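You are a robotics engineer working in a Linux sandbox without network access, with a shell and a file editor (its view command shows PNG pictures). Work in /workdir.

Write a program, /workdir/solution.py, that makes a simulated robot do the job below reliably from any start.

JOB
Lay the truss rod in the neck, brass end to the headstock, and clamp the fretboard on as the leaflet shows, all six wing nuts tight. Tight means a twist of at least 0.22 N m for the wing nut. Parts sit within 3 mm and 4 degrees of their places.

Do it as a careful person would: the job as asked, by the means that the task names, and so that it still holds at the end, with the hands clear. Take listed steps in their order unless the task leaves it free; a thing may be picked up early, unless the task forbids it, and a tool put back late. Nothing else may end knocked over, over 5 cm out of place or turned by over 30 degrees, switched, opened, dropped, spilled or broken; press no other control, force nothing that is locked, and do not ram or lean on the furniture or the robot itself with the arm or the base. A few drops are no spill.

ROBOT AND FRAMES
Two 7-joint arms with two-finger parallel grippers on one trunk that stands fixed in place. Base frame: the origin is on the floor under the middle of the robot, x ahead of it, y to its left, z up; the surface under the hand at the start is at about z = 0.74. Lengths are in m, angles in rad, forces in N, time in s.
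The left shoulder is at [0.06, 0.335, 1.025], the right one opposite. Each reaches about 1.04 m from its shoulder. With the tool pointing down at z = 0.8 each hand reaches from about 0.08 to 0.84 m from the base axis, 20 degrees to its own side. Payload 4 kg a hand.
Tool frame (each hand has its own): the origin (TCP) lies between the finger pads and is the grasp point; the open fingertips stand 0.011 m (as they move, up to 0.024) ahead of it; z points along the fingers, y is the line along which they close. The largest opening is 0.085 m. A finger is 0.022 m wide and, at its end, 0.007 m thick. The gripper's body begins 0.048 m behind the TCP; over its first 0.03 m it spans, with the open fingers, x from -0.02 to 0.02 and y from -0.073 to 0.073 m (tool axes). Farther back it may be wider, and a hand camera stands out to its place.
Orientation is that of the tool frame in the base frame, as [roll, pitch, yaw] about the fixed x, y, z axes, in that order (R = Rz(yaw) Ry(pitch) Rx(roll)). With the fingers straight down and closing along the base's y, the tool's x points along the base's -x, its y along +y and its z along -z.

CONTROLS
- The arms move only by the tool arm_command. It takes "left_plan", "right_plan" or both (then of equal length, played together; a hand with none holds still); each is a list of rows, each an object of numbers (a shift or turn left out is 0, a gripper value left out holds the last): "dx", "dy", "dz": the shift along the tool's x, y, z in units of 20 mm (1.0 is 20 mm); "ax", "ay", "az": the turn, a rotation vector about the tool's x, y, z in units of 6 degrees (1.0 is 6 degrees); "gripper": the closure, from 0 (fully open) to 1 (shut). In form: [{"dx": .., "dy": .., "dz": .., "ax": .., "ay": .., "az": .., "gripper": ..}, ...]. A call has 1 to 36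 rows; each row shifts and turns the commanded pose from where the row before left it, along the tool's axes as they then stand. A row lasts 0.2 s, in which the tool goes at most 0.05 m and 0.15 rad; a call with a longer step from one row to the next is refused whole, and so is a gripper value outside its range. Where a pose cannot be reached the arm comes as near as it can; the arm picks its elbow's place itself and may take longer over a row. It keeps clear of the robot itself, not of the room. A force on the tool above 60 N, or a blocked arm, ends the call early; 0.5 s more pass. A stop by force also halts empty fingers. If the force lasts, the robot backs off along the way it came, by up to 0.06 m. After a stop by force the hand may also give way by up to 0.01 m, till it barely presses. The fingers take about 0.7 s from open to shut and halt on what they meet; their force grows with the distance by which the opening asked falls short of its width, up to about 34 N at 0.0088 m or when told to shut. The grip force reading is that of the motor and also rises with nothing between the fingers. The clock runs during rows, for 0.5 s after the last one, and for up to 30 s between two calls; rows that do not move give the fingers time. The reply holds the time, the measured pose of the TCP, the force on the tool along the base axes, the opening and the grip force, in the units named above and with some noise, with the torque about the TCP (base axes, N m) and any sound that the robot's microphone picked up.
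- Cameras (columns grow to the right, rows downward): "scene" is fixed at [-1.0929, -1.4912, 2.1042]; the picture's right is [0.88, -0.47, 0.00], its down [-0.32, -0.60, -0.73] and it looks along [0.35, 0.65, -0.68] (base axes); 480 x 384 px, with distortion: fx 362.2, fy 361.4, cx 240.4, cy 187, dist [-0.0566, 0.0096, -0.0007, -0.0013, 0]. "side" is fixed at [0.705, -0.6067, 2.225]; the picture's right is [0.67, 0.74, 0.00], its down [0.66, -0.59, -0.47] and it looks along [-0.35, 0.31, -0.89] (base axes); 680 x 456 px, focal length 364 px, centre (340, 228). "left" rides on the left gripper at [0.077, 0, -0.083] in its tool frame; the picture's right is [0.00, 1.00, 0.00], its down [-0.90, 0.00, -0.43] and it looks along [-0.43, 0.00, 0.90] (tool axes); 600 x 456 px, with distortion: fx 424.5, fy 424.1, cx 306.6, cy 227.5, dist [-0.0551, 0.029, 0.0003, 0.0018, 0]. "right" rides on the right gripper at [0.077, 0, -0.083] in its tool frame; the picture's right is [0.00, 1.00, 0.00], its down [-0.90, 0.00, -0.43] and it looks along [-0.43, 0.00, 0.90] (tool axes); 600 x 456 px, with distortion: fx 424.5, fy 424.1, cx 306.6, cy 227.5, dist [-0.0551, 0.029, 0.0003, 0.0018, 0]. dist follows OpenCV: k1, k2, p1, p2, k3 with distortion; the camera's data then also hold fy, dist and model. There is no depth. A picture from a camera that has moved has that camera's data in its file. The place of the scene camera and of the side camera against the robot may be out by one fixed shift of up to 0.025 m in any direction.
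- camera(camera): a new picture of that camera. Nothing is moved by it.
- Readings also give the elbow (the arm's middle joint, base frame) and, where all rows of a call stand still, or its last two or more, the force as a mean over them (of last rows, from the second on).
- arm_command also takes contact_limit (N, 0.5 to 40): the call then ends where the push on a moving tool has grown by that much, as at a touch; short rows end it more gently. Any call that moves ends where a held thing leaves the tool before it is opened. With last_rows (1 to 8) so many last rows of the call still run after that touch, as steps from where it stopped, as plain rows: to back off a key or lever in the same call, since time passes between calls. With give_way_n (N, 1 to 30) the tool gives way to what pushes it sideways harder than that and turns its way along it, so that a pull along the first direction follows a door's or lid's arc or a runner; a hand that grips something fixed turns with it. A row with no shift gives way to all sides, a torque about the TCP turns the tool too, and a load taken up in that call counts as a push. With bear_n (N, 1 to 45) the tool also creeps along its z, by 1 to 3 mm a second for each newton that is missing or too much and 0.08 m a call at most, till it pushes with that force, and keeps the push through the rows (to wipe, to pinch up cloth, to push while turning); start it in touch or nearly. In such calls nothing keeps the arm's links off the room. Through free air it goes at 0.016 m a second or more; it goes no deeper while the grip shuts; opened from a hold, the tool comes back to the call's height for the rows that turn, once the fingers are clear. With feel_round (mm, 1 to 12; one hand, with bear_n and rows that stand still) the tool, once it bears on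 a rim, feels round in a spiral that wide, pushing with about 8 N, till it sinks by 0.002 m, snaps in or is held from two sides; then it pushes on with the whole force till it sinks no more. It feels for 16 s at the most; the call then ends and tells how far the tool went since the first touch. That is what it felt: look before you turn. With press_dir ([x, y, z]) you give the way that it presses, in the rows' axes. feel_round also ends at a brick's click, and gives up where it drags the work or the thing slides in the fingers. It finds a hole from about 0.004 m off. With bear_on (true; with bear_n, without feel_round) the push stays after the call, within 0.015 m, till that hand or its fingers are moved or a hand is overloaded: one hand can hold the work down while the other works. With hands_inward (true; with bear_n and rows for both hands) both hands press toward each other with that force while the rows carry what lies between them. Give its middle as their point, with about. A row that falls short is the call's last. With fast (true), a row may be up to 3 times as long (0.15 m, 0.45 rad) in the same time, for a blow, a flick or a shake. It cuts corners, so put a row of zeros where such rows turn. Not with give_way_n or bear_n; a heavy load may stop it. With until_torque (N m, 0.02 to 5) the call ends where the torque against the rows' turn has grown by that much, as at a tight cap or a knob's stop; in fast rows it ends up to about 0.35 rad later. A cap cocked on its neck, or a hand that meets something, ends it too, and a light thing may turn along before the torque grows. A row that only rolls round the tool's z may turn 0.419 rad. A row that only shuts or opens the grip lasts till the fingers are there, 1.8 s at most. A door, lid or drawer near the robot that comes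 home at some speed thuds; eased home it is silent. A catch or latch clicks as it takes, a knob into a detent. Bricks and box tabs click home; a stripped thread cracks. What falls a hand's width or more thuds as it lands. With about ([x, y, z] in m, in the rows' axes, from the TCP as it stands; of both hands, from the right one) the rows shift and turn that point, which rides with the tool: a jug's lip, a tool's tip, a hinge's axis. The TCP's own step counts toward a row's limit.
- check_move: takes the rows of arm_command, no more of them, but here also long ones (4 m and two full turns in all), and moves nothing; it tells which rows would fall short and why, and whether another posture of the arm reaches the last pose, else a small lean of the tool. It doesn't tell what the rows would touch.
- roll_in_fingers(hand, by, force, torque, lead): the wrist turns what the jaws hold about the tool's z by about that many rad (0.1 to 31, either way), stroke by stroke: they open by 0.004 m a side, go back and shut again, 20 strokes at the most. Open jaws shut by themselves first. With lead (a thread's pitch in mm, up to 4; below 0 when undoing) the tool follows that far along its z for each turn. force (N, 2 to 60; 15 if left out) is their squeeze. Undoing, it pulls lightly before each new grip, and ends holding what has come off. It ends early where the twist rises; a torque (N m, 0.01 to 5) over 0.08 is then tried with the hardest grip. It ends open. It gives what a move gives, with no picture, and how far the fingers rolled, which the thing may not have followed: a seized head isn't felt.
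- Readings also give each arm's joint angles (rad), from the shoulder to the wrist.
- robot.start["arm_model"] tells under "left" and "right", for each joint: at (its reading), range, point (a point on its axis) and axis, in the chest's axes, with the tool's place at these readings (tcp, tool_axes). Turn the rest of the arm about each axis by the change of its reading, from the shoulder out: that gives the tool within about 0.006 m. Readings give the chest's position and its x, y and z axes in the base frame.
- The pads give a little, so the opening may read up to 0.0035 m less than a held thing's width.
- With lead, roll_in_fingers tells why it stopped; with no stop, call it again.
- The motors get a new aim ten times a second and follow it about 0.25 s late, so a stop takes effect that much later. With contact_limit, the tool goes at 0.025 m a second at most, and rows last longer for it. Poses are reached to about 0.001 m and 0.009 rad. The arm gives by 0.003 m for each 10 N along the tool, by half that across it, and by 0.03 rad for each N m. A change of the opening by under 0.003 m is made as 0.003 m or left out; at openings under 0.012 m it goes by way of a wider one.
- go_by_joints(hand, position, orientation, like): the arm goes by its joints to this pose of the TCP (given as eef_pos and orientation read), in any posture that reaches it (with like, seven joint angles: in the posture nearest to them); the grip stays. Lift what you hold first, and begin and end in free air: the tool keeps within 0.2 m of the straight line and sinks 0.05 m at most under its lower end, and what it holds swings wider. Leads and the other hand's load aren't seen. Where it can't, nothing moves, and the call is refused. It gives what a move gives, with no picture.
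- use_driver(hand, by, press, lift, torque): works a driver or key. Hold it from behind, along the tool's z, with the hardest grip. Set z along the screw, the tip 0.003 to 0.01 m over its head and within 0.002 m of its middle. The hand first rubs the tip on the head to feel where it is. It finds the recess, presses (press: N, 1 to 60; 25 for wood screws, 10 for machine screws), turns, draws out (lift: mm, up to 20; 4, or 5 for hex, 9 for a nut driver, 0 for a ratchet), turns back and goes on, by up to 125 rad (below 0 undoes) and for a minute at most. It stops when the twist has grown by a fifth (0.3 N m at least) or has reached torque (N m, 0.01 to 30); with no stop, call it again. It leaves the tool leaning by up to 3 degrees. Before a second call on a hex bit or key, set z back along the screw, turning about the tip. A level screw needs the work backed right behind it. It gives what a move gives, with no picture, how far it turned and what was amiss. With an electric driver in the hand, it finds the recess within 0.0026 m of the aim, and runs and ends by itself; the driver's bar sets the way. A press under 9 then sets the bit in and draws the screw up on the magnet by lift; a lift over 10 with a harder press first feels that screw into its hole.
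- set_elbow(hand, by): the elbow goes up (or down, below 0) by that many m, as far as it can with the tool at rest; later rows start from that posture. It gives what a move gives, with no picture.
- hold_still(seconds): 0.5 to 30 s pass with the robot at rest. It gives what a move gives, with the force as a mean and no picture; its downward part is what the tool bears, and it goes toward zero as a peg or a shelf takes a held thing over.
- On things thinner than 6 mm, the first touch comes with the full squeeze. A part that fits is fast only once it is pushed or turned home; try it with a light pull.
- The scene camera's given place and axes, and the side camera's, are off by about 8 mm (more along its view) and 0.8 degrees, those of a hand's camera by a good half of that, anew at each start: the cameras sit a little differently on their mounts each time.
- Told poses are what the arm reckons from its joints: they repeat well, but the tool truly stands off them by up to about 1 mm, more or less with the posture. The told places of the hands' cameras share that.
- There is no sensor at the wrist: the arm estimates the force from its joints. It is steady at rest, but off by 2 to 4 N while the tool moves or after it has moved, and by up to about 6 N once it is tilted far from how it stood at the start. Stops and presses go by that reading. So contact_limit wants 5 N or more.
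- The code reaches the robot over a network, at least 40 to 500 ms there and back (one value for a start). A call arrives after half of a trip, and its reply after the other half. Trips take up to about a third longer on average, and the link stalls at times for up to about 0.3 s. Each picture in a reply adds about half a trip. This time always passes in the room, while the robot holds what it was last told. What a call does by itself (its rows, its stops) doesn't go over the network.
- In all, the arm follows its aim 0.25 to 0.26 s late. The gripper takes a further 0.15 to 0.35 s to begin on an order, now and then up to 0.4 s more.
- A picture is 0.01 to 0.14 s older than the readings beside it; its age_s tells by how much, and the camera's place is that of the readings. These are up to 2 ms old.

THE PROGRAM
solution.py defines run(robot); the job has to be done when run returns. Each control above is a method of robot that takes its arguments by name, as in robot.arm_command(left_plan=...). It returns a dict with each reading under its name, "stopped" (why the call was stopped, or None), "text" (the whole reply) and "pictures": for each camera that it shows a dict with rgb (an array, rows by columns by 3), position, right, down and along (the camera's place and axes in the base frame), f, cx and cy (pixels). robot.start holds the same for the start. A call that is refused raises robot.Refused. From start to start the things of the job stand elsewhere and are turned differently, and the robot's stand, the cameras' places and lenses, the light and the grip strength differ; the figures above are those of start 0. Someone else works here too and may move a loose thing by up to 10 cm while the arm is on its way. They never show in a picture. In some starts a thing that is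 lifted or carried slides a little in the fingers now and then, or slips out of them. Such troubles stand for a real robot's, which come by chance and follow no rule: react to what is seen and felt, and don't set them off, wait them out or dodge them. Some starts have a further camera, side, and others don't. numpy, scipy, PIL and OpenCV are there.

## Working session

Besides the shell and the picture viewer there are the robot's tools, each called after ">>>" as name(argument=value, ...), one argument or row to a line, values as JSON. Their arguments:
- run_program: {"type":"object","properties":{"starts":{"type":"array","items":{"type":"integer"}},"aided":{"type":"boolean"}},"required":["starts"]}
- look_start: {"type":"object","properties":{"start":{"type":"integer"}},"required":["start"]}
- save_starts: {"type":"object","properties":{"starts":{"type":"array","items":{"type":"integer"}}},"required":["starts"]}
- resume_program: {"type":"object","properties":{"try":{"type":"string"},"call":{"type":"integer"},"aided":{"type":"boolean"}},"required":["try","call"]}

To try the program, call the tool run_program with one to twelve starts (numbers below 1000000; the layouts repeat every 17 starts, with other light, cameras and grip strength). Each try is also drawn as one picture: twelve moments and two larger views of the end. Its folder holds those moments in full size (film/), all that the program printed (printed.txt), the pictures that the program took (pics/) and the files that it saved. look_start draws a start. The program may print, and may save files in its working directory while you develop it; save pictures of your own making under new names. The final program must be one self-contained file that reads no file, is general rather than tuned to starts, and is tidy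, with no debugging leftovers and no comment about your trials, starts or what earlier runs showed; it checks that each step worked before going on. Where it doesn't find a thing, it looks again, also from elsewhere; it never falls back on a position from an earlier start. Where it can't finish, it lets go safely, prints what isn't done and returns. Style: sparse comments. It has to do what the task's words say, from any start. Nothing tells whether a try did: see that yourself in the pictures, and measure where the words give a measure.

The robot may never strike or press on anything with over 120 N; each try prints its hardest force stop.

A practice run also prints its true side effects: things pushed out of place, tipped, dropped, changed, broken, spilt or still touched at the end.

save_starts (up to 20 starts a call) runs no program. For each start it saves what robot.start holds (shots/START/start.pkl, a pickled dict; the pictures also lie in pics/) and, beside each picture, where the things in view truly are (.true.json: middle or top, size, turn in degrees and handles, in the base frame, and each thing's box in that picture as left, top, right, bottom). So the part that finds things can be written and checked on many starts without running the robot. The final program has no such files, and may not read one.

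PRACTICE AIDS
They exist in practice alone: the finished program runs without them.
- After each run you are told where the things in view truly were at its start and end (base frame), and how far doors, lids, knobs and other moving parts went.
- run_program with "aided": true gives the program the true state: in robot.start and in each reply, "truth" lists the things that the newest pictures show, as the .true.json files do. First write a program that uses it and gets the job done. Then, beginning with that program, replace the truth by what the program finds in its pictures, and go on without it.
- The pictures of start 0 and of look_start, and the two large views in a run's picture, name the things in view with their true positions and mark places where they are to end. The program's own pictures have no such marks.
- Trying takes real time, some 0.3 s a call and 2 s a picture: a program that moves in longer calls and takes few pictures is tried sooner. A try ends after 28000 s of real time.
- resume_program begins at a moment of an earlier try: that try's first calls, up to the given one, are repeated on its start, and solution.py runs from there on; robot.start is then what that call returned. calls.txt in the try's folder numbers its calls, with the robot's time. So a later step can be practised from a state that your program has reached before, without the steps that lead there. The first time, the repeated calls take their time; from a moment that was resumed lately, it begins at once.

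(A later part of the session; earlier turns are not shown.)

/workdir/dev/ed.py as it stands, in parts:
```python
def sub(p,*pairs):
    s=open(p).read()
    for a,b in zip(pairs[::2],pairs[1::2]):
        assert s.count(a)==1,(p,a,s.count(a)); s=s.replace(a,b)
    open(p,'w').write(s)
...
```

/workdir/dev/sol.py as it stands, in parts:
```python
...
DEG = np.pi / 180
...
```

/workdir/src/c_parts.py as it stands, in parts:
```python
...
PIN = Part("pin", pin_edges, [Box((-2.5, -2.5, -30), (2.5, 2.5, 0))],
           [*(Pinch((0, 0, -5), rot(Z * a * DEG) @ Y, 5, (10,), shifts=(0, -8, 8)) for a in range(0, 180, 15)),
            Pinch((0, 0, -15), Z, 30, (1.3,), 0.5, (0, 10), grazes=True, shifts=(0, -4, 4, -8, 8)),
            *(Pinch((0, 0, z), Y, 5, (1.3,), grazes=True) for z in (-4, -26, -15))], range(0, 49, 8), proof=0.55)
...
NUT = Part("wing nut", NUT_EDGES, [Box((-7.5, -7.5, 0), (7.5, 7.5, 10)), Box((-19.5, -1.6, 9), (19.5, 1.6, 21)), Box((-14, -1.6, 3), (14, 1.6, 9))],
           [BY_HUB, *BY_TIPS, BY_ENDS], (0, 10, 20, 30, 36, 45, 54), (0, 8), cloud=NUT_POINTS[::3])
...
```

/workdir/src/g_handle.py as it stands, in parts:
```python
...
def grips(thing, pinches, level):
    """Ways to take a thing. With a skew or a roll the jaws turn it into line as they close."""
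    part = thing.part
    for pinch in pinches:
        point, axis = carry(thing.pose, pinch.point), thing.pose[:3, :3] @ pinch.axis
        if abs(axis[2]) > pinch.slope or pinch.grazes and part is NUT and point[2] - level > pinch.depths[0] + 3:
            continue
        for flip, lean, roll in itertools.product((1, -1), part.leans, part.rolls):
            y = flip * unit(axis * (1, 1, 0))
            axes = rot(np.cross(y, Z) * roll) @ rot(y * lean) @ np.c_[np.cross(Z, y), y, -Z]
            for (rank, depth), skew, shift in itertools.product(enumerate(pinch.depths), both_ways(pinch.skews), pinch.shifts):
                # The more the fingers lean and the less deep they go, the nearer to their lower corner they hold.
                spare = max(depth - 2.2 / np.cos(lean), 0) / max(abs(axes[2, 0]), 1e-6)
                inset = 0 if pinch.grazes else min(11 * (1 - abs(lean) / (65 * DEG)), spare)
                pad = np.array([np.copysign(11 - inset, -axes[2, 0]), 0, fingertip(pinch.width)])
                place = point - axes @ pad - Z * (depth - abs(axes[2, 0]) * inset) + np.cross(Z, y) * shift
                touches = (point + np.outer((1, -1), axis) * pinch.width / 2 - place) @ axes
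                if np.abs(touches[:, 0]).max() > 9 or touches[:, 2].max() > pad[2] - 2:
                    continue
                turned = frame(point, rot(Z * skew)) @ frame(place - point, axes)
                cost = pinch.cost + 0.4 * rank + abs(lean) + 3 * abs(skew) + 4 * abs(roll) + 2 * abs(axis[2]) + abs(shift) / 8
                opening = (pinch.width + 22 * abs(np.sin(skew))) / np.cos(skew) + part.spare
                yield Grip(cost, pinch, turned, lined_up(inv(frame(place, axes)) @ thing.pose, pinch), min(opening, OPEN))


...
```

```bash
cd /workdir && cat src/f_cell.py src/h_job.py
```

```text
# ---------------------------------------------------------------- the work cell

# Spots that the left hand's camera looks at to cover its half of the bench: x, y, distance and slant.
SURVEYS = [[(690, 300, 530, 0), (380, 300, 530, 0.4)],
           [(400, 130, 430, 0.35), (760, 130, 430, 0.2), (760, 460, 430, 0.2), (400, 460, 430, 0.35)]]


class Cell:
    """The robot and what it knows of the bench."""

    def __init__(self, robot):
        self.robot, self.readings = robot, dict(robot.start)
        self.left, self.right = Arm(self, "left"), Arm(self, "right")
        self.arms = (self.left, self.right)
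        self.level, self.bench, self.jig, self.leaflet = 740.0, None, None, []
        self.fixtures, self.things, self.surveys = [], [], itertools.cycle(SURVEYS)

    def call(self, control, **arguments):
        try:
            reply = getattr(self.robot, control)(**arguments)
        except self.robot.Refused as refusal:
            raise Trouble(f"{control} was refused: {refusal}") from refusal
        self.readings.update(reply)
        return reply["stopped"]

    def picture(self, camera):
        return self.robot.camera(camera=camera)["pictures"][camera]

    def nearest(self, point):
        return min(self.arms, key=lambda arm: norm(point - arm.shoulder))

    def loose(self, part):
        return [thing for thing in self.things if thing.part is part and not thing.fitted]

    def fitted(self, part):
        return [thing for thing in self.things if thing.part is part and thing.fitted]

    def boxes(self, skip=()):
        skip = [*skip, *(arm.load for arm in self.arms)]
        return self.fixtures + [box for thing in self.things if thing not in skip for box in thing.boxes]

    def other_brass(self):
        """What might be taken for a loose pin."""
        ends = [BRASS_END.placed(thing.pose) for thing in self.things if thing.part is ROD]
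        return self.leaflet + ends + [box for pin in self.fitted(PIN) for box in pin.boxes]

    def obstacles(self, arm, skip=()):
        """All that stands in an arm's way, the other hand included."""
        other = self.arms[arm is self.left]
        return Obstacles(self.boxes(skip) + [box.grown(12) for box in other.boxes] + (other.load.boxes if other.load else []))

    def ways(self, arm, goal):
        """Ways to a pose, the lowest first."""
        yield [goal]
        start = arm.aim
        for z, straighten in itertools.product((max(start[2, 3], goal[2, 3]), 850, 905, 950, 1020), range(3)):
            up = arm.raised(straightened(start) if straighten else start, z)
            over = arm.raised(straightened(goal) if straighten > 1 else goal, z)
            middle = arm.line(up, over, step=10)
            middle = middle[len(middle) // 2]
            yield [up, over, goal]
            for x in (660, 560):
                if middle[0, 3] > x:
                    yield [up, shifted(middle, X * (x - middle[0, 3])), over, goal]

    def way(self, arm, goal, opening=0):
        """The lowest free way to a pose, or None."""
        obstacles, clouds = self.obstacles(arm), arm.clouds(max(arm.opening, opening))
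        need = min(14, obstacles.gap(clouds, arm.aim), obstacles.gap(clouds, goal)) - 0.5
        for slack in (0.7, 1.2):
            for way in self.ways(arm, goal):
                poses = arm.route(way, step=15, turn=0.1)
                within = [arm.reaches(pose, slack) for pose in poses]
                if not arm.reaches(arm.aim, slack):
                    within = within[within.index(True):] if any(within[:20]) else within
                if all(within) and all(obstacles.gap(clouds, pose) > need for pose in poses):
                    return way
        return None

    def unwind(self, arm):
        """Bring an arm back into its plain posture, by way of a pose in which shoulder and wrist are nearly straight."""
        place = (633, 335 * arm.side, 1090)
        way = self.way(arm, frame(place, hand_axes(arm.level_heading(arm.aim), 48 * DEG, 0)))
        if way:
            arm.play(arm.route(way))
        if arm.tool[2, 3] > 980:
            with contextlib.suppress(Trouble):
                arm.take_posture(frame(place, hand_axes(0, 48 * DEG)), PLAIN_POSTURE)

    def approach(self, arm, goals, opening=None):
        """Go to the first of the goals that there is a free way to. Returns whether there was one."""
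        long_load = arm.load and arm.load.part.long
        for unwind, options in zip((arm.contorted and not arm.load, not long_load), itertools.tee(goals)):
            barred = []
            for goal in options:
                if len(barred) > 7:
                    break
                if any(norm(difference(goal, other) * (1, 1, 1, 150, 150, 150)) < 60 for other in barred):
                    continue
                if unwind and not barred:
                    self.unwind(arm)
                way = self.way(arm, goal, opening or 0)
                if way and arm.can_follow(arm.route(way)):
                    arm.move(*way, opening=opening, **(dict(step=22, turn=0.06) if long_load else {}))
                    return True
                barred.append(goal)
        return False

    def travel(self, arm, goal, opening=None):
        if not self.approach(arm, [goal], opening):
            raise Trouble(f"the {arm.name} hand has no free way")

    def park(self, arm):
        rest = frame((430, 560 * arm.side, 990), hand_axes(0.5 * arm.side))
        if norm(arm.aim[:3, 3] - rest[:3, 3]) > 20:
            self.travel(arm, rest)

    def clear_for(self, arm):
        """Take the other hand out of the way, unless it holds something."""
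        other = self.arms[arm is self.left]
        if not other.load:
            self.park(other)

    def inspect(self, arm, point, distance=180.0, slants=(0.1,), skip=(), across=np.zeros(3), seen=()):
        """Pictures of a point from different sides, at about these slants, added to those already seen."""
        self.clear_for(arm)
        obstacles, other = self.obstacles(arm), self.arms[arm is self.left]
        blockers = [box for box in self.boxes(skip) if box.distance(point + Z * 8) > 3]
        blockers += [box for box in other.boxes if box.distance(point) > 15]
        poses = [pose for far in (distance, distance + 60, distance + 130)
                 for pose in arm.view_poses(point, far, np.arange(-2.4, 2.5, 0.4), np.arange(-0.45, 1.25, 0.15))]
        views = list(seen)

        def suits(pose):
            hidden = any(box.hides((pose @ MOUNT)[:3, 3], point[None] + Z * 8, 3)[0] for box in blockers)
            return not hidden and obstacles.gap(hand_clouds(OPEN), pose) > 20

        for slant in slants:
            def cost(pose):
                way = (pose @ MOUNT)[:3, 3] - point
                alike = sum(angle_between(way, view.camera[:3, 3] - point) < 0.5 for view in views)
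                effort = 5 * abs(arm.twist(pose) - arm.twist(arm.aim)) + 12 * lean_of(pose)
                astray = abs(angle_between(way, Z) - slant) + 2 * abs(unit(way) @ across)
                return effort + 60 * astray + 0.4 * norm(way) + 100 * alike

            if self.approach(arm, filter(suits, sorted(poses, key=cost)), OPEN):
                views.append(arm.look())
        return views

    def survey(self):
        views, spots = [], next(self.surveys)
        for arm in self.arms:
            self.clear_for(arm)
            for x, y, distance, slant in spots:
                poses = arm.view_poses((x, y * arm.side, self.level), distance, (0,), slant + np.array([0, -0.1, 0.1, -0.2, 0.2]))
                if self.approach(arm, poses, OPEN):
                    views.append(arm.look())
        if len({view.arm for view in views}) < 2:
            raise Trouble("the bench can't be looked over")
        return views

    def set_up(self):
        """Find the jig and the room around it, and calibrate the hands' cameras on it."""
        self.fixtures = [Box((200, -900, 0), (1100, 900, self.level + 110))]
        for arm in self.arms:
            arm.base, arm.mount = np.eye(4), MOUNT
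        views = self.survey()
        for arm in self.arms:
            arm.bench_colour = bench_colour([view for view in views if view.arm is arm], self.level)
        self.jig = find_jig(views, self.level)
        if self.jig is None:
            raise Trouble("the neck in its jig is not to be seen")
        self.calibrate([view for arm in self.arms[::-1] for view in self.calibration_views(arm)])
        self.bench = find_bench(views, self.level)
        leaflet = find_leaflet(views, self.bench)
        self.leaflet = [] if leaflet is None else [box.placed(leaflet) for box in LEAFLET_BOXES]
        wall = Box((self.bench.corners()[-1, 0], -1000, 600), (1300, 1000, 2000))
        self.fixtures = [Box((200, -1000, 600), (1300, 1000, self.level)), wall, *self.leaflet,
                         *(box.placed(self.jig) for box in JIG_BOXES + STUD_BOXES)]
        self.take_stock(views)
        self.fixtures += [box.placed(thing.pose) for thing in self.loose(FRETBOARD) for box in REST_BOXES]

    def calibration_views(self, arm):
        self.clear_for(arm)
        ends = carry(self.jig, [(-190, 0, 0), (205, 0, 0)])
        spots = [p for p in np.linspace(*ends, 20) if norm((p - arm.shoulder)[:2]) < 630] or [ends[int(arm.side > 0)]]
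        outer, inner = (spots[-1], spots[0]) if arm is self.left else (spots[0], spots[-1])
        views = []
        for target, distance, twist, slant in ((outer, 200, 1.7, 0.45), (inner, 230, 1.2, 0.2), (inner, 200, 0, 0),
                                               (outer, 330, 0, 0.45), (outer, 200, -0.6, 0.1), (outer, 220, -1.8, 0.45)):
            poses = arm.view_poses(target, distance, (twist, twist / 2), (slant, 0.2, 0))
            if self.approach(arm, (shifted(pose, Z * max(0, self.level + 150 - pose[2, 3])) for pose in poses)):
                views.append(arm.look())
        return views

    def calibrate(self, views):
        """Fit the cameras' mounts, the arms' places and the jig to pictures of the neck and of the fingers."""
        for _ in range(3):
            fits = [(view, *refine([view], NECK, search([view], NECK, self.jig, (24, 16, 0, 0, 0, 0.026)), (5, 5, 5, 0.01, 0.01, 0.02)))
                    for view in views]
            changes = [difference(pose, self.jig) for _, pose, share in fits if share > 0.7] or [np.zeros(6)]
            self.jig = nudged(self.jig, np.median(changes, 0) * (1, 1, 0, 0, 0, 1))
            if len(changes) == len(views):
                break
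        first, middle = self.jig, frame(self.jig[:3, 3])
        spread = 2 * [5, 5, 5, 0.01, 0.01, 0.01, 0.4, 0.4, 0.4, 0.001, 0.001, 0.001] + [10, 10, 0.3, 2e-4, 2e-4, 0.03]

        def apply(x):
            for arm, own in zip(self.arms, x[:24].reshape(2, 12)):
                arm.mount, arm.base = nudged(MOUNT, own[:6]), nudged(middle, own[6:]) @ inv(middle)
            self.jig = nudged(first, x[24:])

        def misses(x):
            apply(x)
            return np.concatenate([t.misses(self.jig) for t in neck] + [t.misses(None) for t in fingers])

        neck = [trace for view, pose, share in fits if share > 0.7 for trace in traces([view], NECK, pose, 2)]
        fingers, x = [], np.zeros(30)
        for scale, reach in ((3, 5), (1.2, 3), (0.7, 2), (0.5, 2)):
            if min(sum(trace.view.arm is arm for trace in neck) for arm in self.arms) < 3:
                raise Trouble("the neck is not seen clearly")
            x = solve(misses, np.concatenate([t.weight for t in neck] + [0.3 * t.weight for t in fingers]), spread, scale, x, 2)
            apply(x)
            neck, fingers = traces(views, NECK, self.jig, reach), traces(views, FINGERS, None, 3 * reach)
        if agreement(neck, self.jig) < 0.7:
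            raise Trouble("the cameras' pictures of the neck do not agree")
        self.level = self.jig[2, 3] - NECK_TOP

    def take_stock(self, views):
        """Find all loose things anew. Pins, and flat parts that aren't found, stay listed where they were last seen."""
        before, self.things = self.things, [thing for thing in self.things if thing.fitted]
        for part, count, likeness, outline, heights in LOOKS:
            hidden = self.leaflet + [box for thing in self.fitted(part) for box in thing.boxes]
            count -= len(self.fitted(part))
            maps = (Map(views, self.level + height, hidden, self.bench) for height in heights)
            found = find_flat(views, maps, part, likeness, outline, heading(self.jig), count) if count else []
            missed = [thing.pose for thing in before if thing.part is part and not thing.fitted
                      and all(norm(thing.pose[:2, 3] - pose[:2, 3]) > 20 for pose in found)]
            self.things += [Thing(part, pose) for pose in (found + missed)[:count]]
        hidden = self.leaflet + [box.grown(6).placed(self.jig) for box in STUD_BOXES]
        if len(self.fitted(PIN)) < 2:
            known = [pin for pin in before if pin.part is PIN and not pin.fitted and (pin.taken or not pin.vague)]
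            for pin in known:
                pin.vague = pin.taken
            self.things += known or [Thing(PIN, board.pose @ frame(top)) for board in self.loose(BOARD) for top in BOARD_PINS]
        hidden += [box.grown(2) for thing in self.things if thing.fitted or thing.part in (ROD, PIN) for box in thing.boxes]
        for part, count, likeness, height, areas in ((NUT, 6, steel_like, 11, (100, 900)), (PIN, 2, brass_like, 30, (15, 260))):
            if len(self.fitted(part)) < count and (before or part is NUT):
                points = find_patches(views, likeness, self.level + height, areas, hidden, self.bench)
                self.things += [Thing(part, frame(point - part.cloud.mean(0)), vague=True) for point in points]


# ---------------------------------------------------------------- the job

# A nut counts as tight at this twist (N m; the reading is rough), or where its wings pry the jaws this far open.
TIGHT, PRIED = 0.7, 17.6


class Job(Handler):
    def __init__(self, robot):
        super().__init__(robot)
        self.tried, self.offered = [], None

    def on_neck(self, x, y, z, pitch=0.0, yaw=0.0):
        return self.jig @ frame((x, y, z), rot(Z * yaw) @ rot(Y * pitch))

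    def choose(self, part, place):
        """The loose part that lies nearest to a place, of those that have been tried least often."""
        def rank(thing):
            tries = sum(kind is part and norm(thing.middle - spot) < 20 for kind, spot in self.tried)
            return tries, part is PIN and thing.vague and not thing.taken, norm(thing.middle - place)

        thing = min(self.loose(part), key=rank, default=None)
        if thing is None:
            raise Trouble(f"no loose {part.name} is to be seen")
        self.tried.append((part, thing.middle))
        return thing

    def fetch(self, part, goals, height, drop=1.5):
        """Take a part and hold it at that height over the goal that suits best. The fingers stop short by drop."""
        goals = [shifted(self.jig @ goal, Z * drop) for goal in goals]
        thing = self.choose(part, goals[0][:3, 3])
        plan = self.prepare(thing, lambda: self.plan(thing, goals))
        self.take(thing, plan)
        goal = shifted(plan.goal, -Z * drop)
        self.offered = thing, goal
        self.travel(plan.arm, shifted(goal, Z * height) @ inv(plan.arm.in_hand))
        return plan.arm, goal

    def put(self, part, goals, entry, drop=1.5):
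        """Put a part onto its pins or into its hole, which it meets at the height entry over its goal."""
        arm, goal = self.fetch(part, goals, entry + 10, drop)
        for again in range(3):
            self.measure(arm, again)
            if self.lower(arm, goal, entry):
                return self.leave(arm, goal)
            arm.move(shifted(goal, Z * (entry + 10)) @ inv(arm.in_hand), step=5)
        raise Trouble(f"the {part.name} does not go down")

    def leave(self, arm, goal):
        thing = arm.load
        self.let_go(arm)
        if not self.seated(thing, goal, 0.6):
            raise Trouble(f"the {thing.part.name} does not lie in its place")

    def seated(self, thing, goal, slant):
        """Look from the side whether a thing lies in its place."""
        part, point = thing.part, goal[:3, 3]
        lay, thing.pose = thing.pose, goal
        views = self.inspect(self.nearest(point), point, 380 if part.long else 200, (slant,), [thing], self.jig[:3, 0] * part.long)
        hidden = [box.placed(self.jig) for box in STUD_BOXES] + [box.placed(shifted(self.jig, -Z * 3.5)) for box in JIG_BOXES]
        pose, share = refine(views, part.edges, goal, (1, 0.5, 3, 0.002, 0.01, 0.003), hidden)
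        off = carry(pose, part.cloud) - carry(goal, part.cloud)
        seen = share > (0.7 if part is FRETBOARD else 0.4)  # the bare neck has the fretboard's outline
        thing.fitted = seen and norm(off[:, :2]).max() < 3 and -5 < off[:, 2].min() and off[:, 2].max() < 3
        thing.pose = goal if thing.fitted else lay
        if len(self.fitted(PIN)) == 2:
            self.things = [other for other in self.things if other not in self.loose(PIN)]
        return thing.fitted

    def lay_rod(self):
        arm, goal = self.fetch(ROD, [frame(X * np.mean(CHANNEL[:2]))], 24, 9)
        self.measure(arm)

        def tool(x, z, pitch):
            return self.on_neck(CHANNEL[0] + x, 0, z, -pitch * DEG) @ frame((212.5, 0, 9)) @ inv(arm.in_hand)

        arm.move(tool(5, 3, 1.5), step=5)
        arm.square_up(tool(5, 3, 1.5))
        along, across = self.jig[:3, :2].T
        arm.slide([across * y - Z * z for y, z in ((0, 2), (0, 4), (1, 5), (0, 5), (-1, 5), (-1, 6), (0, 6), (0, 7))])
        arm.slide([-along * x for x in (2, 4, 5, 6)])
        arm.play([shifted(tool(-0.5, -4, pitch), across * y)
                  for pitch, y in zip(np.linspace(1.4, 0.2, 12), itertools.cycle((0, 0.8, 0, -0.8)))], contact_limit=10)
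        arm.feel(-Z * 2.5)
        self.leave(arm, goal)

    def start_nut(self, stud):
        """Stand a nut up, put it on a stud and turn it till it has taken the thread."""
        top = carry(self.jig, stud)
        arm, nut = self.nearest(top), self.choose(NUT, top)
        goals = [self.on_neck(*stud, yaw=yaw * DEG) for yaw in range(0, 360, 30)]
        self.take(nut, self.prepare(nut, lambda: tilt_of(nut.pose) < 0.1 and self.plan(nut, goals, [BY_HUB], [arm], DEG)))
        axes = hand_axes(arm.bearing(top) + 2.55)
        tool = frame(top - axes @ arm.in_hand[:3, 3], axes)
        self.travel(arm, shifted(tool, Z * 15))
        if self.measure(arm) > 2.5:
            raise Trouble("a wing nut has slid in the fingers")
        self.clear_for(arm)
        arm.move(frame(top + Z * 3 - axes @ arm.in_hand[:3, 3], axes), step=5)
        arm.feel(-Z * 9, 8)
        if nut.pose[2, 3] - top[2] > -2:
            arm.feel_round(2)
        first = heading(arm.tool)
        arm.play(arm.turning(5.1, 0.3, nut.pose[:3, 3]), bear_n=6)
        height, turned = nut.pose[2, 3], (first - heading(arm.tool)) % (2 * np.pi)
        arm.slide([Z * z for z in (1, 2, 3, 4, 4)])
        if nut.pose[2, 3] > height + 2:
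            raise Trouble("a wing nut does not take the thread")
        arm.slide([-Z * 2.5] * 2)
        arm.load, nut.fitted = None, True
        nut.pose = flat(*top[:2], top[2] - LEAD_IN - PITCH * turned / (2 * np.pi), heading(nut.pose))
        return nut

    def nut_on(self, stud):
        return next((nut for nut in self.fitted(NUT) if norm(nut.middle - carry(self.jig, stud)) < 25), None)

    def review(self, nut):
        """Look whether a nut is still on its stud, and how it stands there."""
        views = self.inspect(self.nearest(nut.middle), nut.middle, 180, (0, 0.6), [nut])
        starts = [flat(*nut.pose[:2, 3], self.jig[2, 3] + BAR_TOP + z, yaw * DEG) for z in (1, 4, 7) for yaw in range(0, 180, 12)]
        pose, share = best(refine(views, NUT_EDGES, start, (1, 1, 2, 0, 0, 0.1)) for start in starts)
        if share > 0.5:
            nut.pose = pose
        elif views:
            self.things.remove(nut)

    def stroke(self, nut, pace):
        """Take a nut on its stud by the hub and turn it by up to half a turn. Returns whether it is tight."""
        arm, seat = self.nearest(nut.middle), self.jig[2, 3] + BAR_TOP
        bearing = arm.bearing(nut.middle)
        ahead = 1.0 + wrap(heading(nut.pose) - bearing - 1.0, np.pi)
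        tool = frame(carry(nut.pose, Z * (2.5 + fingertip(BY_HUB.width))), hand_axes(bearing + ahead))
        if norm(arm.aim[:3, 3] - tool[:3, 3]) > 6:
            self.clear_for(arm)
            self.travel(arm, shifted(tool, Z * 25), opening=50)
            arm.move(tool, step=8)
        poses = [arm.aim, *arm.turning(-arm.side * (arm.twist(arm.aim) - arm.twist(tool))), tool]
        arm.play([*poses, tool], [50] * len(poses) + [0])
        if not 12 < arm.opening < 30:
            self.release(nut)
            self.review(nut)
            raise Trouble("the jaws do not get hold of a wing nut on its stud")
        idle = max(arm.torque, 0)

        def turned():
            return wrap(heading(tool) - heading(arm.tool) - 2) + 2

        def tight():
            return arm.torque > idle + TIGHT or arm.opening > PRIED

        if not tight() and arm.play(arm.turning(min(np.pi, ahead + 2.4), pace), until_torque=0.5):
            for _ in range(12):
                if tight() or turned() > ahead + 2.5:
                    break
                arm.play(arm.turning(0.045))
        height = max(nut.pose[2, 3] - PITCH * turned() / (2 * np.pi), seat)
        nut.pose = flat(*nut.pose[:2, 3], height, heading(arm.tool) + 0.47 * tight())
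        return tight()

    def release(self, nut):
        arm = self.nearest(nut.middle)
        arm.jaws(50)
        arm.move(shifted(arm.aim, Z * 25))

    def run_down(self, stud):
        """Screw a nut down till it is just clear of its bar, so that the bar stays level."""
        nut = self.nut_on(stud) or self.start_nut(stud)
        for _ in range(14):
            if nut.pose[2, 3] < self.jig[2, 3] + BAR_TOP + PITCH or self.stroke(nut, 0.39):
                break
        self.release(nut)

    def tighten(self, stud):
        if not self.nut_on(stud):
            self.run_down(stud)
        nut = self.nut_on(stud)
        tight = any(self.stroke(nut, 0.09) for _ in range(12))
        self.release(nut)
        if not tight:
            raise Trouble("a wing nut does not get tight")

    def steps(self):
        step = functools.partial

        def places(point, yaws):
            return [flat(*point, yaw * DEG) for yaw in yaws]

        yield "finding the jig and the parts", self.set_up
        yield "laying the truss rod", self.lay_rod
        for hole in PIN_HOLES:
            goals = [goal @ end for goal in places(hole + Z * PIN_TOP, range(0, 360, 15)) for end in (np.eye(4), PIN_FLIP)]
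            yield "setting the locating pins", step(self.put, PIN, goals, 30 - PIN_TOP)
        yield "laying the fretboard", step(self.put, FRETBOARD, places(Z * 6, [0]), PIN_TOP, 8)
        yield "laying the caul", step(self.put, CAUL, places(Z * 30, [0, 180]), PIN_TOP - 6)
        for x in STUDS[::2, 0]:
            yield "laying the clamp bars", step(self.put, BAR, places((x, 0, BAR_TOP), [90, -90]), STUD_TOP - 30)
        for stud in STUDS:
            yield "screwing on the wing nuts", step(self.run_down, stud)
        for stud in STUDS[[3, 2, 1, 0, 5, 4, 3, 2, 1, 0]]:
            yield "tightening the wing nuts", step(self.tighten, stud)

    def recover(self):
        """Empty the hands and look again. Returns whether the part that was let go last lies in its place after all."""
        offered, self.offered = not (self.left.load or self.right.load) and self.offered, None
        for arm in self.arms:
            self.unload(arm)
        if offered and self.seated(*offered, 0.3):
            return True
        if self.bench:
            self.take_stock(self.survey())
        return False

    def attempt(self, step, tries=8):
        """Returns whether the step got done."""
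        self.offered = None
        for again in range(tries):
            try:
                if not (again and self.recover()):
                    step()
                return True
            except (Trouble, ValueError) as trouble:
                print(f"Setback: {trouble}.")
        return False

    def withdraw(self):
        for arm in self.arms:
            with contextlib.suppress(Trouble):
                self.unload(arm)
            with contextlib.suppress(Trouble):
                if arm.load:
                    arm.feel(Z * (self.level - arm.tool[2, 3]), 8, 4)
                    self.let_go(arm)
                self.park(arm)


def run(robot):
    job = Job(robot)
    steps = list(job.steps())
    while steps and job.attempt(steps[0][1]):
        steps.pop(0)
    job.withdraw()
    print(f"Not done: {', '.join(dict.fromkeys(name for name, _ in steps))}." if steps else "Done.")
```

```bash
cd /workdir && python3 - <<'E'
import sys; sys.path.insert(0,'dev')
from ed import *
sub('src/g_handle.py',
'''                spare = max(depth - 2.2 / np.cos(lean), 0) / max(abs(axes[2, 0]), 1e-6)
                inset = 0 if pinch.grazes else min(11 * (1 - abs(lean) / (65 * DEG)), spare)
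''','''                bite = 0.3 if pinch.grazes and part is PIN else 2.2
                spare = max(depth - bite / np.cos(lean), 0) / max(abs(axes[2, 0]), 1e-6)
                inset = 0 if pinch.grazes and part is NUT else min(11 * (1 - abs(lean) / (65 * DEG)), spare)
''',
'''                if np.abs(touches[:, 0]).max() > 9 or touches[:, 2].max() > pad[2] - 2:
''','''                if max(np.abs(touches[:, 0]).max() - 11, touches[:, 2].max() - pad[2]) > 0.2 - bite:
''')
E
python3 dev/build.py && sed -i 's/^    print(it,t.middle.round().*/&\n    if not aside: print("   ",why(c,t,None))/' dev/t66.py && time python3 dev/t66.py 057_start0:148 058_start0:380 058_start0:463 058_start1:370 058_start2:380 058_start2:404 058_start4:380 058_start4:396 058_start5:152 058_start5:163 058_start8:152 058_start8:163 057_start9:446
```

```text
057_start0:148 [ 583. -164.  742.] axis [-0.9  0.4  0. ] 0.58 ['drag nut board [  0. -18.]', 'aside w30 lean 0']
058_start0:380 [ 598. -162.  742.] axis [0.7 0.7 0. ] 0.85 ['drag nut board [  0. -18.]', 'drag nut board [  0. -18.]', 'push [54.  0.] 3s']
    {'5 reach': 477, '5 hit bench0,jig0,jig1': 219, '30 reach': 95, '30 hit jig0': 93, '5 hit jig0,jig1': 28, '5 hit jig0': 26, '5 hit bench0,bench3,board3,jig0,jig1': 18, '5 hit bench0,jig0': 10, '30 hit jig0,jig1': 8, '30 hit caul3,jig0': 6}
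058_start0:463 [ 598. -162.  742.] axis [0.7 0.7 0. ] 0.77 ['drag nut board [  0. -18.]', 'drag nut board [  0. -18.]', 'push [54.  0.] 3s']
    {'5 reach': 477, '5 hit bench0,jig0,jig1': 219, '30 hit jig0': 96, '30 reach': 95, '5 hit jig0,jig1': 28, '5 hit jig0': 26, '5 hit bench0,bench3,board3,jig0,jig1': 18, '5 hit bench0,jig0': 10, '30 hit jig0,jig1': 8, '30 hit jig0,jig1,jig2,pin4': 4}
058_start1:370 [ 614. -187.  742.] axis [-0.1  1.   0. ] 0.73 ['aside w30 lean 7']
058_start2:380 [ 575. -267.  751.] axis [-0.4  0.9  0. ] 0.77 ['aside w5 lean 0']
058_start2:404 [ 558. -292.  751.] axis [-0.3  1.   0. ] 0.65 ['direct w5 lean 48']
058_start4:380 [ 580. -130.  768.] axis [-0.2  1.   0. ] 0.75 ['aside w5 lean 15']
058_start4:396 [ 630. -143.  742.] axis [-0.1  1.   0. ] 0.82 ['drag caul [18.  0.]', 'aside w30 lean 0']
058_start5:152 [ 566. -152.  755.] axis [0. 0. 1.] 0.53 ['drag nut board [  0. -18.]', 'push [89.  0.] 37s']
    {'5 hit jig0': 709, '5 reach': 586, '5 hit jig0,jig1': 268, '5 hit jig0,jig1,jig3': 41, '5 hit jig0,jig3': 35, '5 hit jig0,jig1,jig4': 27, '5 hit board3,jig0': 15, '5 hit jig0,jig1,jig3,jig4,rod3': 14, '5 hit jig0,jig1,jig3,rod3': 12, '5 hit jig0,jig1,jig3,jig4': 8}
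058_start5:163 [ 584. -154.  742.] axis [1.  0.1 0. ] 0.79 ['drag nut board [  0. -18.]', 'push [54.  0.] 6s']
    {'5 reach': 429, '5 hit bench0,jig0,jig1': 190, '30 hit jig0': 100, '5 hit jig0,jig1': 64, '5 hit bench0,jig0,jig1,jig2': 60, '30 reach': 46, '30 hit jig0,jig1': 24, '5 hit bench0,jig0': 15, '5 hit bench0,bench3,board3,jig0,jig1,jig2,jig3': 10, '30 hit jig0,jig1,jig3,rod3': 10}
058_start8:152 [583. -78. 751.] axis [0. 1. 0.] 0.96 ['aside w5 lean 0']
058_start8:163 [620. -81. 742.] axis [-0.1  1.   0. ] 0.90 ['drag nut board [-18.   0.]', 'aside w5 lean 0']
057_start9:446 [ 555. -314.  790.] axis [-0.2  1.   0. ] 0.55 ['direct w5 lean 48']
real	2m54.761s
user	2m53.816s
sys	0m0.182s
```

```bash
cd /workdir && cat src/d_find.py | sed -n 1,330p; cat dev/x7.py dev/x6.py
```

```text
# ---------------------------------------------------------------- finding things

class Tints:
    """Colours as logarithms against the bench's."""

    def __init__(self, image):
        r, g, b = np.moveaxis(np.log(image + 0.015), -1, 0)
        self.red, self.yellow, self.light = r - g, g - b, g


class Map(Tints):
    """Views laid flat on a level plane."""

    def __init__(self, views, z, blockers=(), area=None, step=2.0):
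        self.step = step
        self.points = np.stack(np.meshgrid(np.arange(200, 1020, step), np.arange(-800, 800, step), z, indexing="ij"), -1)[:, :, 0]
        shape = self.points.shape[:2]
        image, best = np.ones((*shape, 3), np.float32), np.zeros(shape)
        for view in views:
            uv = view.project(self.points.reshape(-1, 3)).reshape(*shape, 2)
            eye = view.camera[:3, 3]
            worth = (sample(view.free_mask(blockers), uv) > 0.99) * (eye[2] - z) / norm(self.points - eye) ** 3
            blur = 0.4 * step * view.focal[0] / (eye[2] - z)
            image[worth > best] = sample(cv2.GaussianBlur(view.image, (0, 0), blur), uv)[worth > best]
            best = np.maximum(best, worth)
        super().__init__(image)
        self.seen = best > 0
        if area is not None:
            self.seen &= above(area, self.points)

    def match(self, likeness, outline, yaws, count=1, band=8.0):
        """The best places for an outline that is like that inside and unlike it in a band around, with their scores."""
        like = (likeness(self) * self.seen).astype(np.float32)
        half = int((norm(np.array(outline)).max() + band) / self.step) + 2

        def corners(yaw, middle):
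            return [np.int32((np.array(outline) @ rot(Z * yaw)[:2, :2].T / self.step + middle)[:, ::-1] * 16)]

        def best_at(yaw):
            inside = cv2.fillPoly(np.zeros((2 * half + 1,) * 2, np.uint8), corners(yaw, half), 1, shift=4)
            around = (cv2.distanceTransform(1 - inside, cv2.DIST_L2, 3) <= band / self.step) - inside
            kernel = np.float32(inside / inside.sum() - 0.5 * around / around.sum())
            score = cv2.filter2D(like, -1, kernel, borderType=cv2.BORDER_CONSTANT)
            return float(score.max()), yaw, np.unravel_index(score.argmax(), score.shape)

        found = []
        for _ in range(count):
            score, yaw, cell = max(map(best_at, yaws))
            found.append((flat(*self.points[cell], yaw), score))
            cv2.fillPoly(like, corners(yaw, cell), 0, shift=4)
        return found


def above(box, points):
    return box.distance(points * (1, 1, 0) + Z * box.pose[2, 3]) < 0


def bench_colour(views, bench):
    """The commonest colour in front of the robot."""
    points = np.array([(x, y, bench) for x in range(300, 900, 10) for y in range(-400, 400, 10)], float)
    colours = np.log(1.0 + np.concatenate([sample(v.rgb, v.project(points[v.sees(points)])[None])[0] for v in views]))
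    spots = np.c_[np.diff(colours) / 0.04, colours[:, 1] / 0.15]
    near = norm(spots[::20, None] - spots) < 1
    return np.exp(colours[near[near.sum(1).argmax()]].mean(0)).astype(np.float32)


def ramp(values, none, full):
    return np.clip((values - none) / (full - none), 0, 1)


def neck_like(m):
    return ramp(m.red, 0.1, 0.18) * ramp(m.red, 0.5, 0.4) * ramp(m.light, -0.85, -0.6) * ramp(m.yellow, -0.02, 0.04)


def bench_like(m):
    return ramp(np.abs(m.red), 0.1, 0.06) * ramp(np.abs(m.yellow), 0.14, 0.08) * ramp(m.light, -0.6, -0.45)


def paper_like(m):
    return ramp(m.yellow, -0.06, -0.14) * ramp(m.light, -0.5, -0.2)


def rod_like(m):
    return ramp(m.yellow, -0.15, -0.45) * ramp(m.red, -0.05, -0.25)


def fretboard_like(m):
    return ramp(m.light, -0.5, -0.75) * ramp(m.red, 0.05, 0.12) * ramp(m.red, 0.5, 0.4) * ramp(m.yellow, 0.08, 0.02)


def caul_like(m):
    around = cv2.GaussianBlur(np.clip(m.light, -0.3, 0.3), (0, 0), 40 / m.step)
    return bench_like(m) * ramp(m.light - around, -0.1, 0.2)


def board_like(m):
    return ramp(m.red, 0.05, 0.11) * ramp(m.red, 0.3, 0.25) * ramp(m.light, -0.15, -0.3) * ramp(m.yellow, -0.08, -0.03)


def bar_like(m):
    return ramp(m.red, 0.4, 0.6)


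def steel_like(m):
    return ramp(m.yellow, -0.07, -0.17) * ramp(m.red, -0.35, -0.25) * ramp(m.red, 0.1, 0.0)


def brass_like(m):
    return ramp(m.yellow, 0.35, 0.55) * ramp(m.red, 0.5, 0.4)


def find_bench(views, z):
    """The bench's top as a box."""
    m = Map(views, z, step=4.0)
    labels, _ = ndimage.label(ndimage.binary_opening((bench_like(m) > 0.5) & m.seen, iterations=2))
    points = m.points[labels == np.bincount(labels.ravel())[1:].argmax() + 1]
    return Box(points.min(0) - Z * 100, points.max(0))


def find_jig(views, z):
    m = Map(views, z + NECK_TOP)
    side = [(-235, 28), (235, 21), (273, 38), (387, 38), (417, 12)]
    body = side + [(x, -y) for x, y in side[::-1]]
    pose, score = m.match(neck_like, body, np.pi / 2 + np.arange(-12, 12.1, 1.5) * DEG)[0]
    return pose if score > 0.3 else None


def find_leaflet(views, bench):
    """The pose of the leaflet's lower edge."""
    m = Map(views, bench.corners()[-1, 2], area=bench)
    pose, score = m.match(paper_like, rectangle(-210, 210, 10), np.pi / 2 + np.arange(-30, 31) * DEG)[0]
    return pose @ frame((0, 11, 0)) if score > 0.5 else None


def find_patches(views, likeness, z, areas, blockers, bench):
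    """Where patches of some colour and of an area in that range lie on the bench, the best seen first."""
    found = []
    for view in views:
        free = view.free_mask(blockers)
        like = likeness(Tints(cv2.GaussianBlur(view.image, (0, 0), 0.8))) * free > 0.5
        _, _, stats, middles = cv2.connectedComponentsWithStats(np.uint8(ndimage.binary_closing(like)))
        for (left, top, wide, high, pixels), uv in zip(stats[1:], middles[1:]):
            point = view.on_level(uv, z)
            way = view.camera[:3, 3] - point
            scale = norm(way) / view.focal[0]
            if areas[0] < pixels * scale ** 2 < areas[1] and max(wide, high) * scale < 75 and above(bench.grown(-6), point):
                whole = free[max(top - 2, 0):top + high + 2, max(left - 2, 0):left + wide + 2].all()
                found.append((norm(way) / unit(way)[2] ** 2 * (1 if whole else 3), point))
    points = []
    for _, point in sorted(found, key=lambda item: item[0]):
        if all(norm(point - other) > 20 for other in points):
            points.append(point)
    return points


def nut_maps(view, blockers):
    """+1 where a view shows bare steel and -1 where not, and twice the direction of its edges as cosine and sine."""
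    image = cv2.GaussianBlur(view.image, (0, 0), 0.8)
    down, right = np.gradient(np.log(image + 0.15), axis=(0, 1))
    strength = (down ** 2 + right ** 2).mean(2) + 0.012 ** 2
    steel = (2 * steel_like(Tints(image)) - 1) * view.free_mask(blockers)
    return np.dstack([steel, (down ** 2 - right ** 2).mean(2) / strength, -2 * (down * right).mean(2) / strength])


def nut_scores(view, maps, places, axes):
    """How well nut poses explain a picture's steel and edges. Faces that mirror the bench do not look like steel."""
    sight = np.einsum("ni,nij->nj", unit(view.camera[:3, 3] - places), axes).astype(np.float32)
    middle, edges = places.mean(0), NUT_EDGES
    slopes = np.float32(axes.transpose(0, 2, 1) @ (view.project(middle + np.eye(3)) - view.project(middle - np.eye(3))) / 2)
    origins, normals = np.float32(view.project(places)[:, None]), NUT_NORMALS[::3]
    facing = sight @ normals.T
    upward = 2 * facing * (axes[:, 2] @ normals.T) - (sight * axes[:, 2]).sum(1)[:, None]
    steel = sample(maps[..., 0], origins + NUT_POINTS[::3] @ slopes) * np.maximum(facing, 0) * ramp(upward, -0.25, 0.15)
    front, behind = sight @ edges.face.T, sight @ edges.beyond.T
    u, v = np.moveaxis(np.float32(edges.along) @ slopes, -1, 0)
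    cosine, sine = np.moveaxis(sample(maps[..., 1:], origins + np.float32(edges.point) @ slopes), -1, 0)
    along = (cosine * (u * u - v * v) + sine * 2 * u * v) / (u * u + v * v + 1)
    return steel.sum(1) + (along * np.where(edges.outline, front * behind < 0, front > 0.1)).sum(1)


# The ways in which a nut rests, as roll and tilt in degrees.
NUT_LIES = [[(0, 90), (-20, 90), (20, 90)], [(0, 0), (0, 180)], [(0, 120), (0, 120), (0, 145), (0, 70)]]


def search_nut(views, maps, point, floors, lies, chance):
    """Search a wing nut's poses about a point, beginning with those lies. Returns the best."""
    count = 6000
    angles = np.c_[chance.choice(lies, count) + chance.normal(size=(count, 2)) * 3, chance.uniform(0, 360, count)]
    turns = Rotation.from_euler("zxz", angles, degrees=True)
    middles = point + chance.normal(size=(count, 3)) * 3.5
    middles[:, 2] = chance.choice(floors, count) - (turns.as_matrix()[:, 2] @ (NUT.cloud - Z * 10).T).min(1)
    for generation in range(14):
        width, axes = 0.75 ** generation, turns.as_matrix()
        places = middles - 10 * axes[:, :, 2]
        scores = sum(nut_scores(view, cv2.GaussianBlur(seen, (0, 0), 0.7 + 2.3 * width), places, axes) for view, seen in zip(views, maps))
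        lowest = places[:, 2] + (axes[:, 2] @ NUT.cloud.T).min(1)
        order = np.argsort(2 * np.maximum(np.abs(lowest[:, None] - floors).min(1) - 1, 0) - scores / len(views))
        pose = frame(places[order[0]], axes[order[0]])
        parents = np.repeat(order[:max(10, int(150 * width))], 10 if generation < 5 else 20)
        steps = chance.normal(size=(len(parents), 6)) * width * (np.diff(parents, prepend=-1) == 0)[:, None]
        turns, middles = Rotation.from_rotvec(0.2 * steps[:, 3:]) * turns[parents], middles[parents] + 2 * steps[:, :3]
    return pose


def afloat(pose, floors):
    """How far a nut is above or below the nearest of the heights on which it may rest."""
    return min(carry(pose, NUT_POINTS)[:, 2].min() - 0.2 - floors, key=abs)


def rested(pose, floors, within):
    """A nut's pose with the errors taken out that it can't have if it stands or lies on something level."""
    axes, axis = pose[:3, :3], pose[:3, 2]
    for target in (Z, -Z, axis * (1, 1, 0)):
        if angle_between(axis, target) < within:
            axes = swing(axis, target) @ axes
    pose = frame(carry(pose, Z * 12) - 12 * axes[:, 2], axes)
    return shifted(pose, -Z * 0.7 * afloat(pose, floors)) if abs(afloat(pose, floors)) < 3 else pose


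def fit_nut(views, point, floors, blockers=()):
    """The pose of a wing nut near a point, and the agreement of its edges."""
    fits, chance, maps = [], np.random.default_rng(0), [nut_maps(view, blockers) for view in views]
    for _ in range(2):
        for lies in NUT_LIES:
            found = search_nut(views, maps, point, floors, lies, chance)
            for start in (found, rested(found, floors, 25 * DEG)):
                pose, share = refine(views, NUT_EDGES, start, (1, 1, 1, 0.1, 0.1, 0.1), reaches=(4, 3, 2))
                fits.append((pose, share - 0.05 * max(abs(afloat(pose, floors)) - 1.5, 0)))
        pose, share = best(fits)
        if share > 0.72:
            break
    score = np.mean([nut_scores(view, seen, pose[None, :3, 3], pose[None, :3, :3]) for view, seen in zip(views, maps)])
    return rested(pose, floors, 8 * DEG), share * ramp(score, 30, 50)


def fit_pin(views, expected, floors, blockers, cover):
    """The pose of a pin that is where it is expected, or stands or lies near by, and the agreement of its edges."""
    maps = [cv2.dilate(brass_like(Tints(cv2.GaussianBlur(view.image, (0, 0), 1.2))) * view.free_mask(blockers), None)
            for view in views]
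    offsets = np.mgrid[-PIN_RANGE:PIN_RANGE:2, -PIN_RANGE:PIN_RANGE:2].reshape(2, -1).T
    spots, axis = carry(expected, -Z * 15)[:2] + offsets, np.linspace(-Z * 2, -Z * 28, 7)

    def brass(points):
        return np.mean([sample(seen, view.project(points)).mean(1) for view, seen in zip(views, maps)], 0)

    def likeliest(lies, count):
        found = []
        for floor, lie in itertools.product(floors, lies):
            places = np.c_[spots, np.full(len(spots), floor)]
            scores = brass(places[:, None] + carry(lie, axis)) - norm(offsets) / 400
            found.append((scores.max(), shifted(lie, places[scores.argmax()])))
        return [pose for _, pose in sorted(found, key=lambda item: -item[0])[:count]]

    def fit(start, span):
        middle, lying = frame(carry(start, -Z * 15)), abs(start[2, 2]) < 0.9
        start = search(views, PIN.edges, start, (span, span, 0, 0, 0, 0.12 * lying), cover, middle)
        pose, share = refine(views, PIN.edges, start, (1, 1, 0, 0, 0, 0.1) if lying else (1, 1, 0.7, 0, 0, 0), cover, about=middle)
        return pose, share * ramp(brass(carry(pose, axis)[None])[0], 0.2, 0.4)

    fits = [fit(expected, 6)]
    if fits[0][1] < 0.55:
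        lies = [flat(0, 0, 2.5, yaw * DEG) @ PIN_LYING for yaw in range(0, 180, 10)]
        fits += [fit(start, 3) for start in likeliest([frame(Z * 30)], 3) + likeliest(lies, 5)]
    return best(fits)


# For each flat part: how many there are, its colour, its outline, and the heights at which its top may lie.
LOOKS = [(BOARD, 1, board_like, rectangle(-85, 85, 70), (9,)),
         (ROD, 1, rod_like, rectangle(-196, 196, 3.5), (9, 30, 52)),
         (FRETBOARD, 1, fretboard_like, TAPER, (23, 6, 40, 60)),
         (CAUL, 1, caul_like, rectangle(-220, 220, 25), (24, 50, 82)),
         (BAR, 3, bar_like, rectangle(-62, 62, 12.5), (12, 36, 60, 95))]


def either_way(pose):
    return pose, pose @ flat(0, 0, 0, np.pi)


def fit_flat(views, part, pose, along, across, turn, blockers=()):
    pose = search(views, part.edges, pose, (along, across, 0, 0, 0, turn), blockers)
    if part.long:
        pose = search(views, part.edges, pose, (25, 0, 0, 0, 0, 0), blockers)
    return refine(views, part.edges, pose, (3, 3, 0.7, 0.002, 0.0007, 0.03), blockers)


def fit_askew(views, part, pose, blockers=()):
    """Fit a part that may have come to lie on something else."""
    fits, lever = [fit_flat(views, part, pose, 8, 8, 2 * DEG, blockers)], norm(part.cloud).max()
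    for rise, (roll, tip) in itertools.product((-10, 0, 10), ((0, -12), (0, 0), (0, 12), (-0.35, 0), (0.35, 0))):
        start = pose @ frame(Z * rise, rot((roll, tip / lever, 0)))
        start = search(views, part.edges, start, (8, 8, 0, 0, 0, 6 / lever), blockers)
        if part.long:
            start = search(views, part.edges, start, (25, 0, 0, 0, 0, 0), blockers)
        found, share = refine(views, part.edges, start, (3, 3, 5, 0.03 + abs(roll) / 3, 6 / lever, 3 / lever), blockers, (8, 5, 3, 2))
        fits.append((found, share - 0.08 - abs(roll) / 5))
    return best(fits)


def find_flat(views, maps, part, likeness, outline, yaw, count):
    """Poses of flat parts. They mostly lie along the jig, and level at the first map's height."""
    found, span = [], (10, 6, (1.5 if part.long else 4) * DEG)
    sweeps = ([np.arange(-10, 11)] if part.long else []) + [np.arange(-90, 90, 1.5 if part.long else 4)]
    for (rank, level), turns in ((item, turns) for item in enumerate(maps) for turns in sweeps):
        for start, score in level.match(likeness, outline, yaw + turns * DEG, count + 1):
            if score < 0.25 or any(norm(start[:2, 3] - other[:2, 3]) < 18 for other in found):
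                continue
            pose, share = best(fit_flat(views, part, way, *span) for way in either_way(start))
            if share < part.proof and rank:
                pose, share = best(fit_askew(views, part, way) for way in either_way(start))
            if share > max(part.proof, 0.5) and all(norm(pose[:2, 3] - other[:2, 3]) > 15 for other in found):
                found.append(pose)
            if len(found) == count:
                return found
    return found
# recovery test: each pin falls once from the moving hand at a random point of its carry
_play3=Arm.play; RNG=np.random.default_rng(); DONE=set()
def _drop(self,poses,opening=None,**o):
    if self.load and self.load.part is PIN and self.cell.step_no not in DONE and not o and norm((poses[-1]-self.aim)[:2,3])>50:
        DONE.add(self.cell.step_no)
        k=RNG.integers(0,min(max(len(poses)-3,1),6)); pin=self.load; self.load=None
        some=poses[:k+3]; _play3(self,some,[None]*k+[self.opening+8]*(len(some)-k)); pin.pose=self.tool@self.in_hand
        print('> dropping pin at %d/%d %s'%(k,len(poses),pin.middle.round()))
        raise Trouble('the pin slipped out of the fingers')
    return _play3(self,poses,opening,**o)
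Arm.play=_drop
# resume after a drop: calibration from the checkpoint, the rest looked up anew
_restore=restore
def restore(cls,robot):
    c=_restore(cls,robot)
    for a in c.arms: a.told_aim=a.told; a.asked=None
    c.recover(); return c
```

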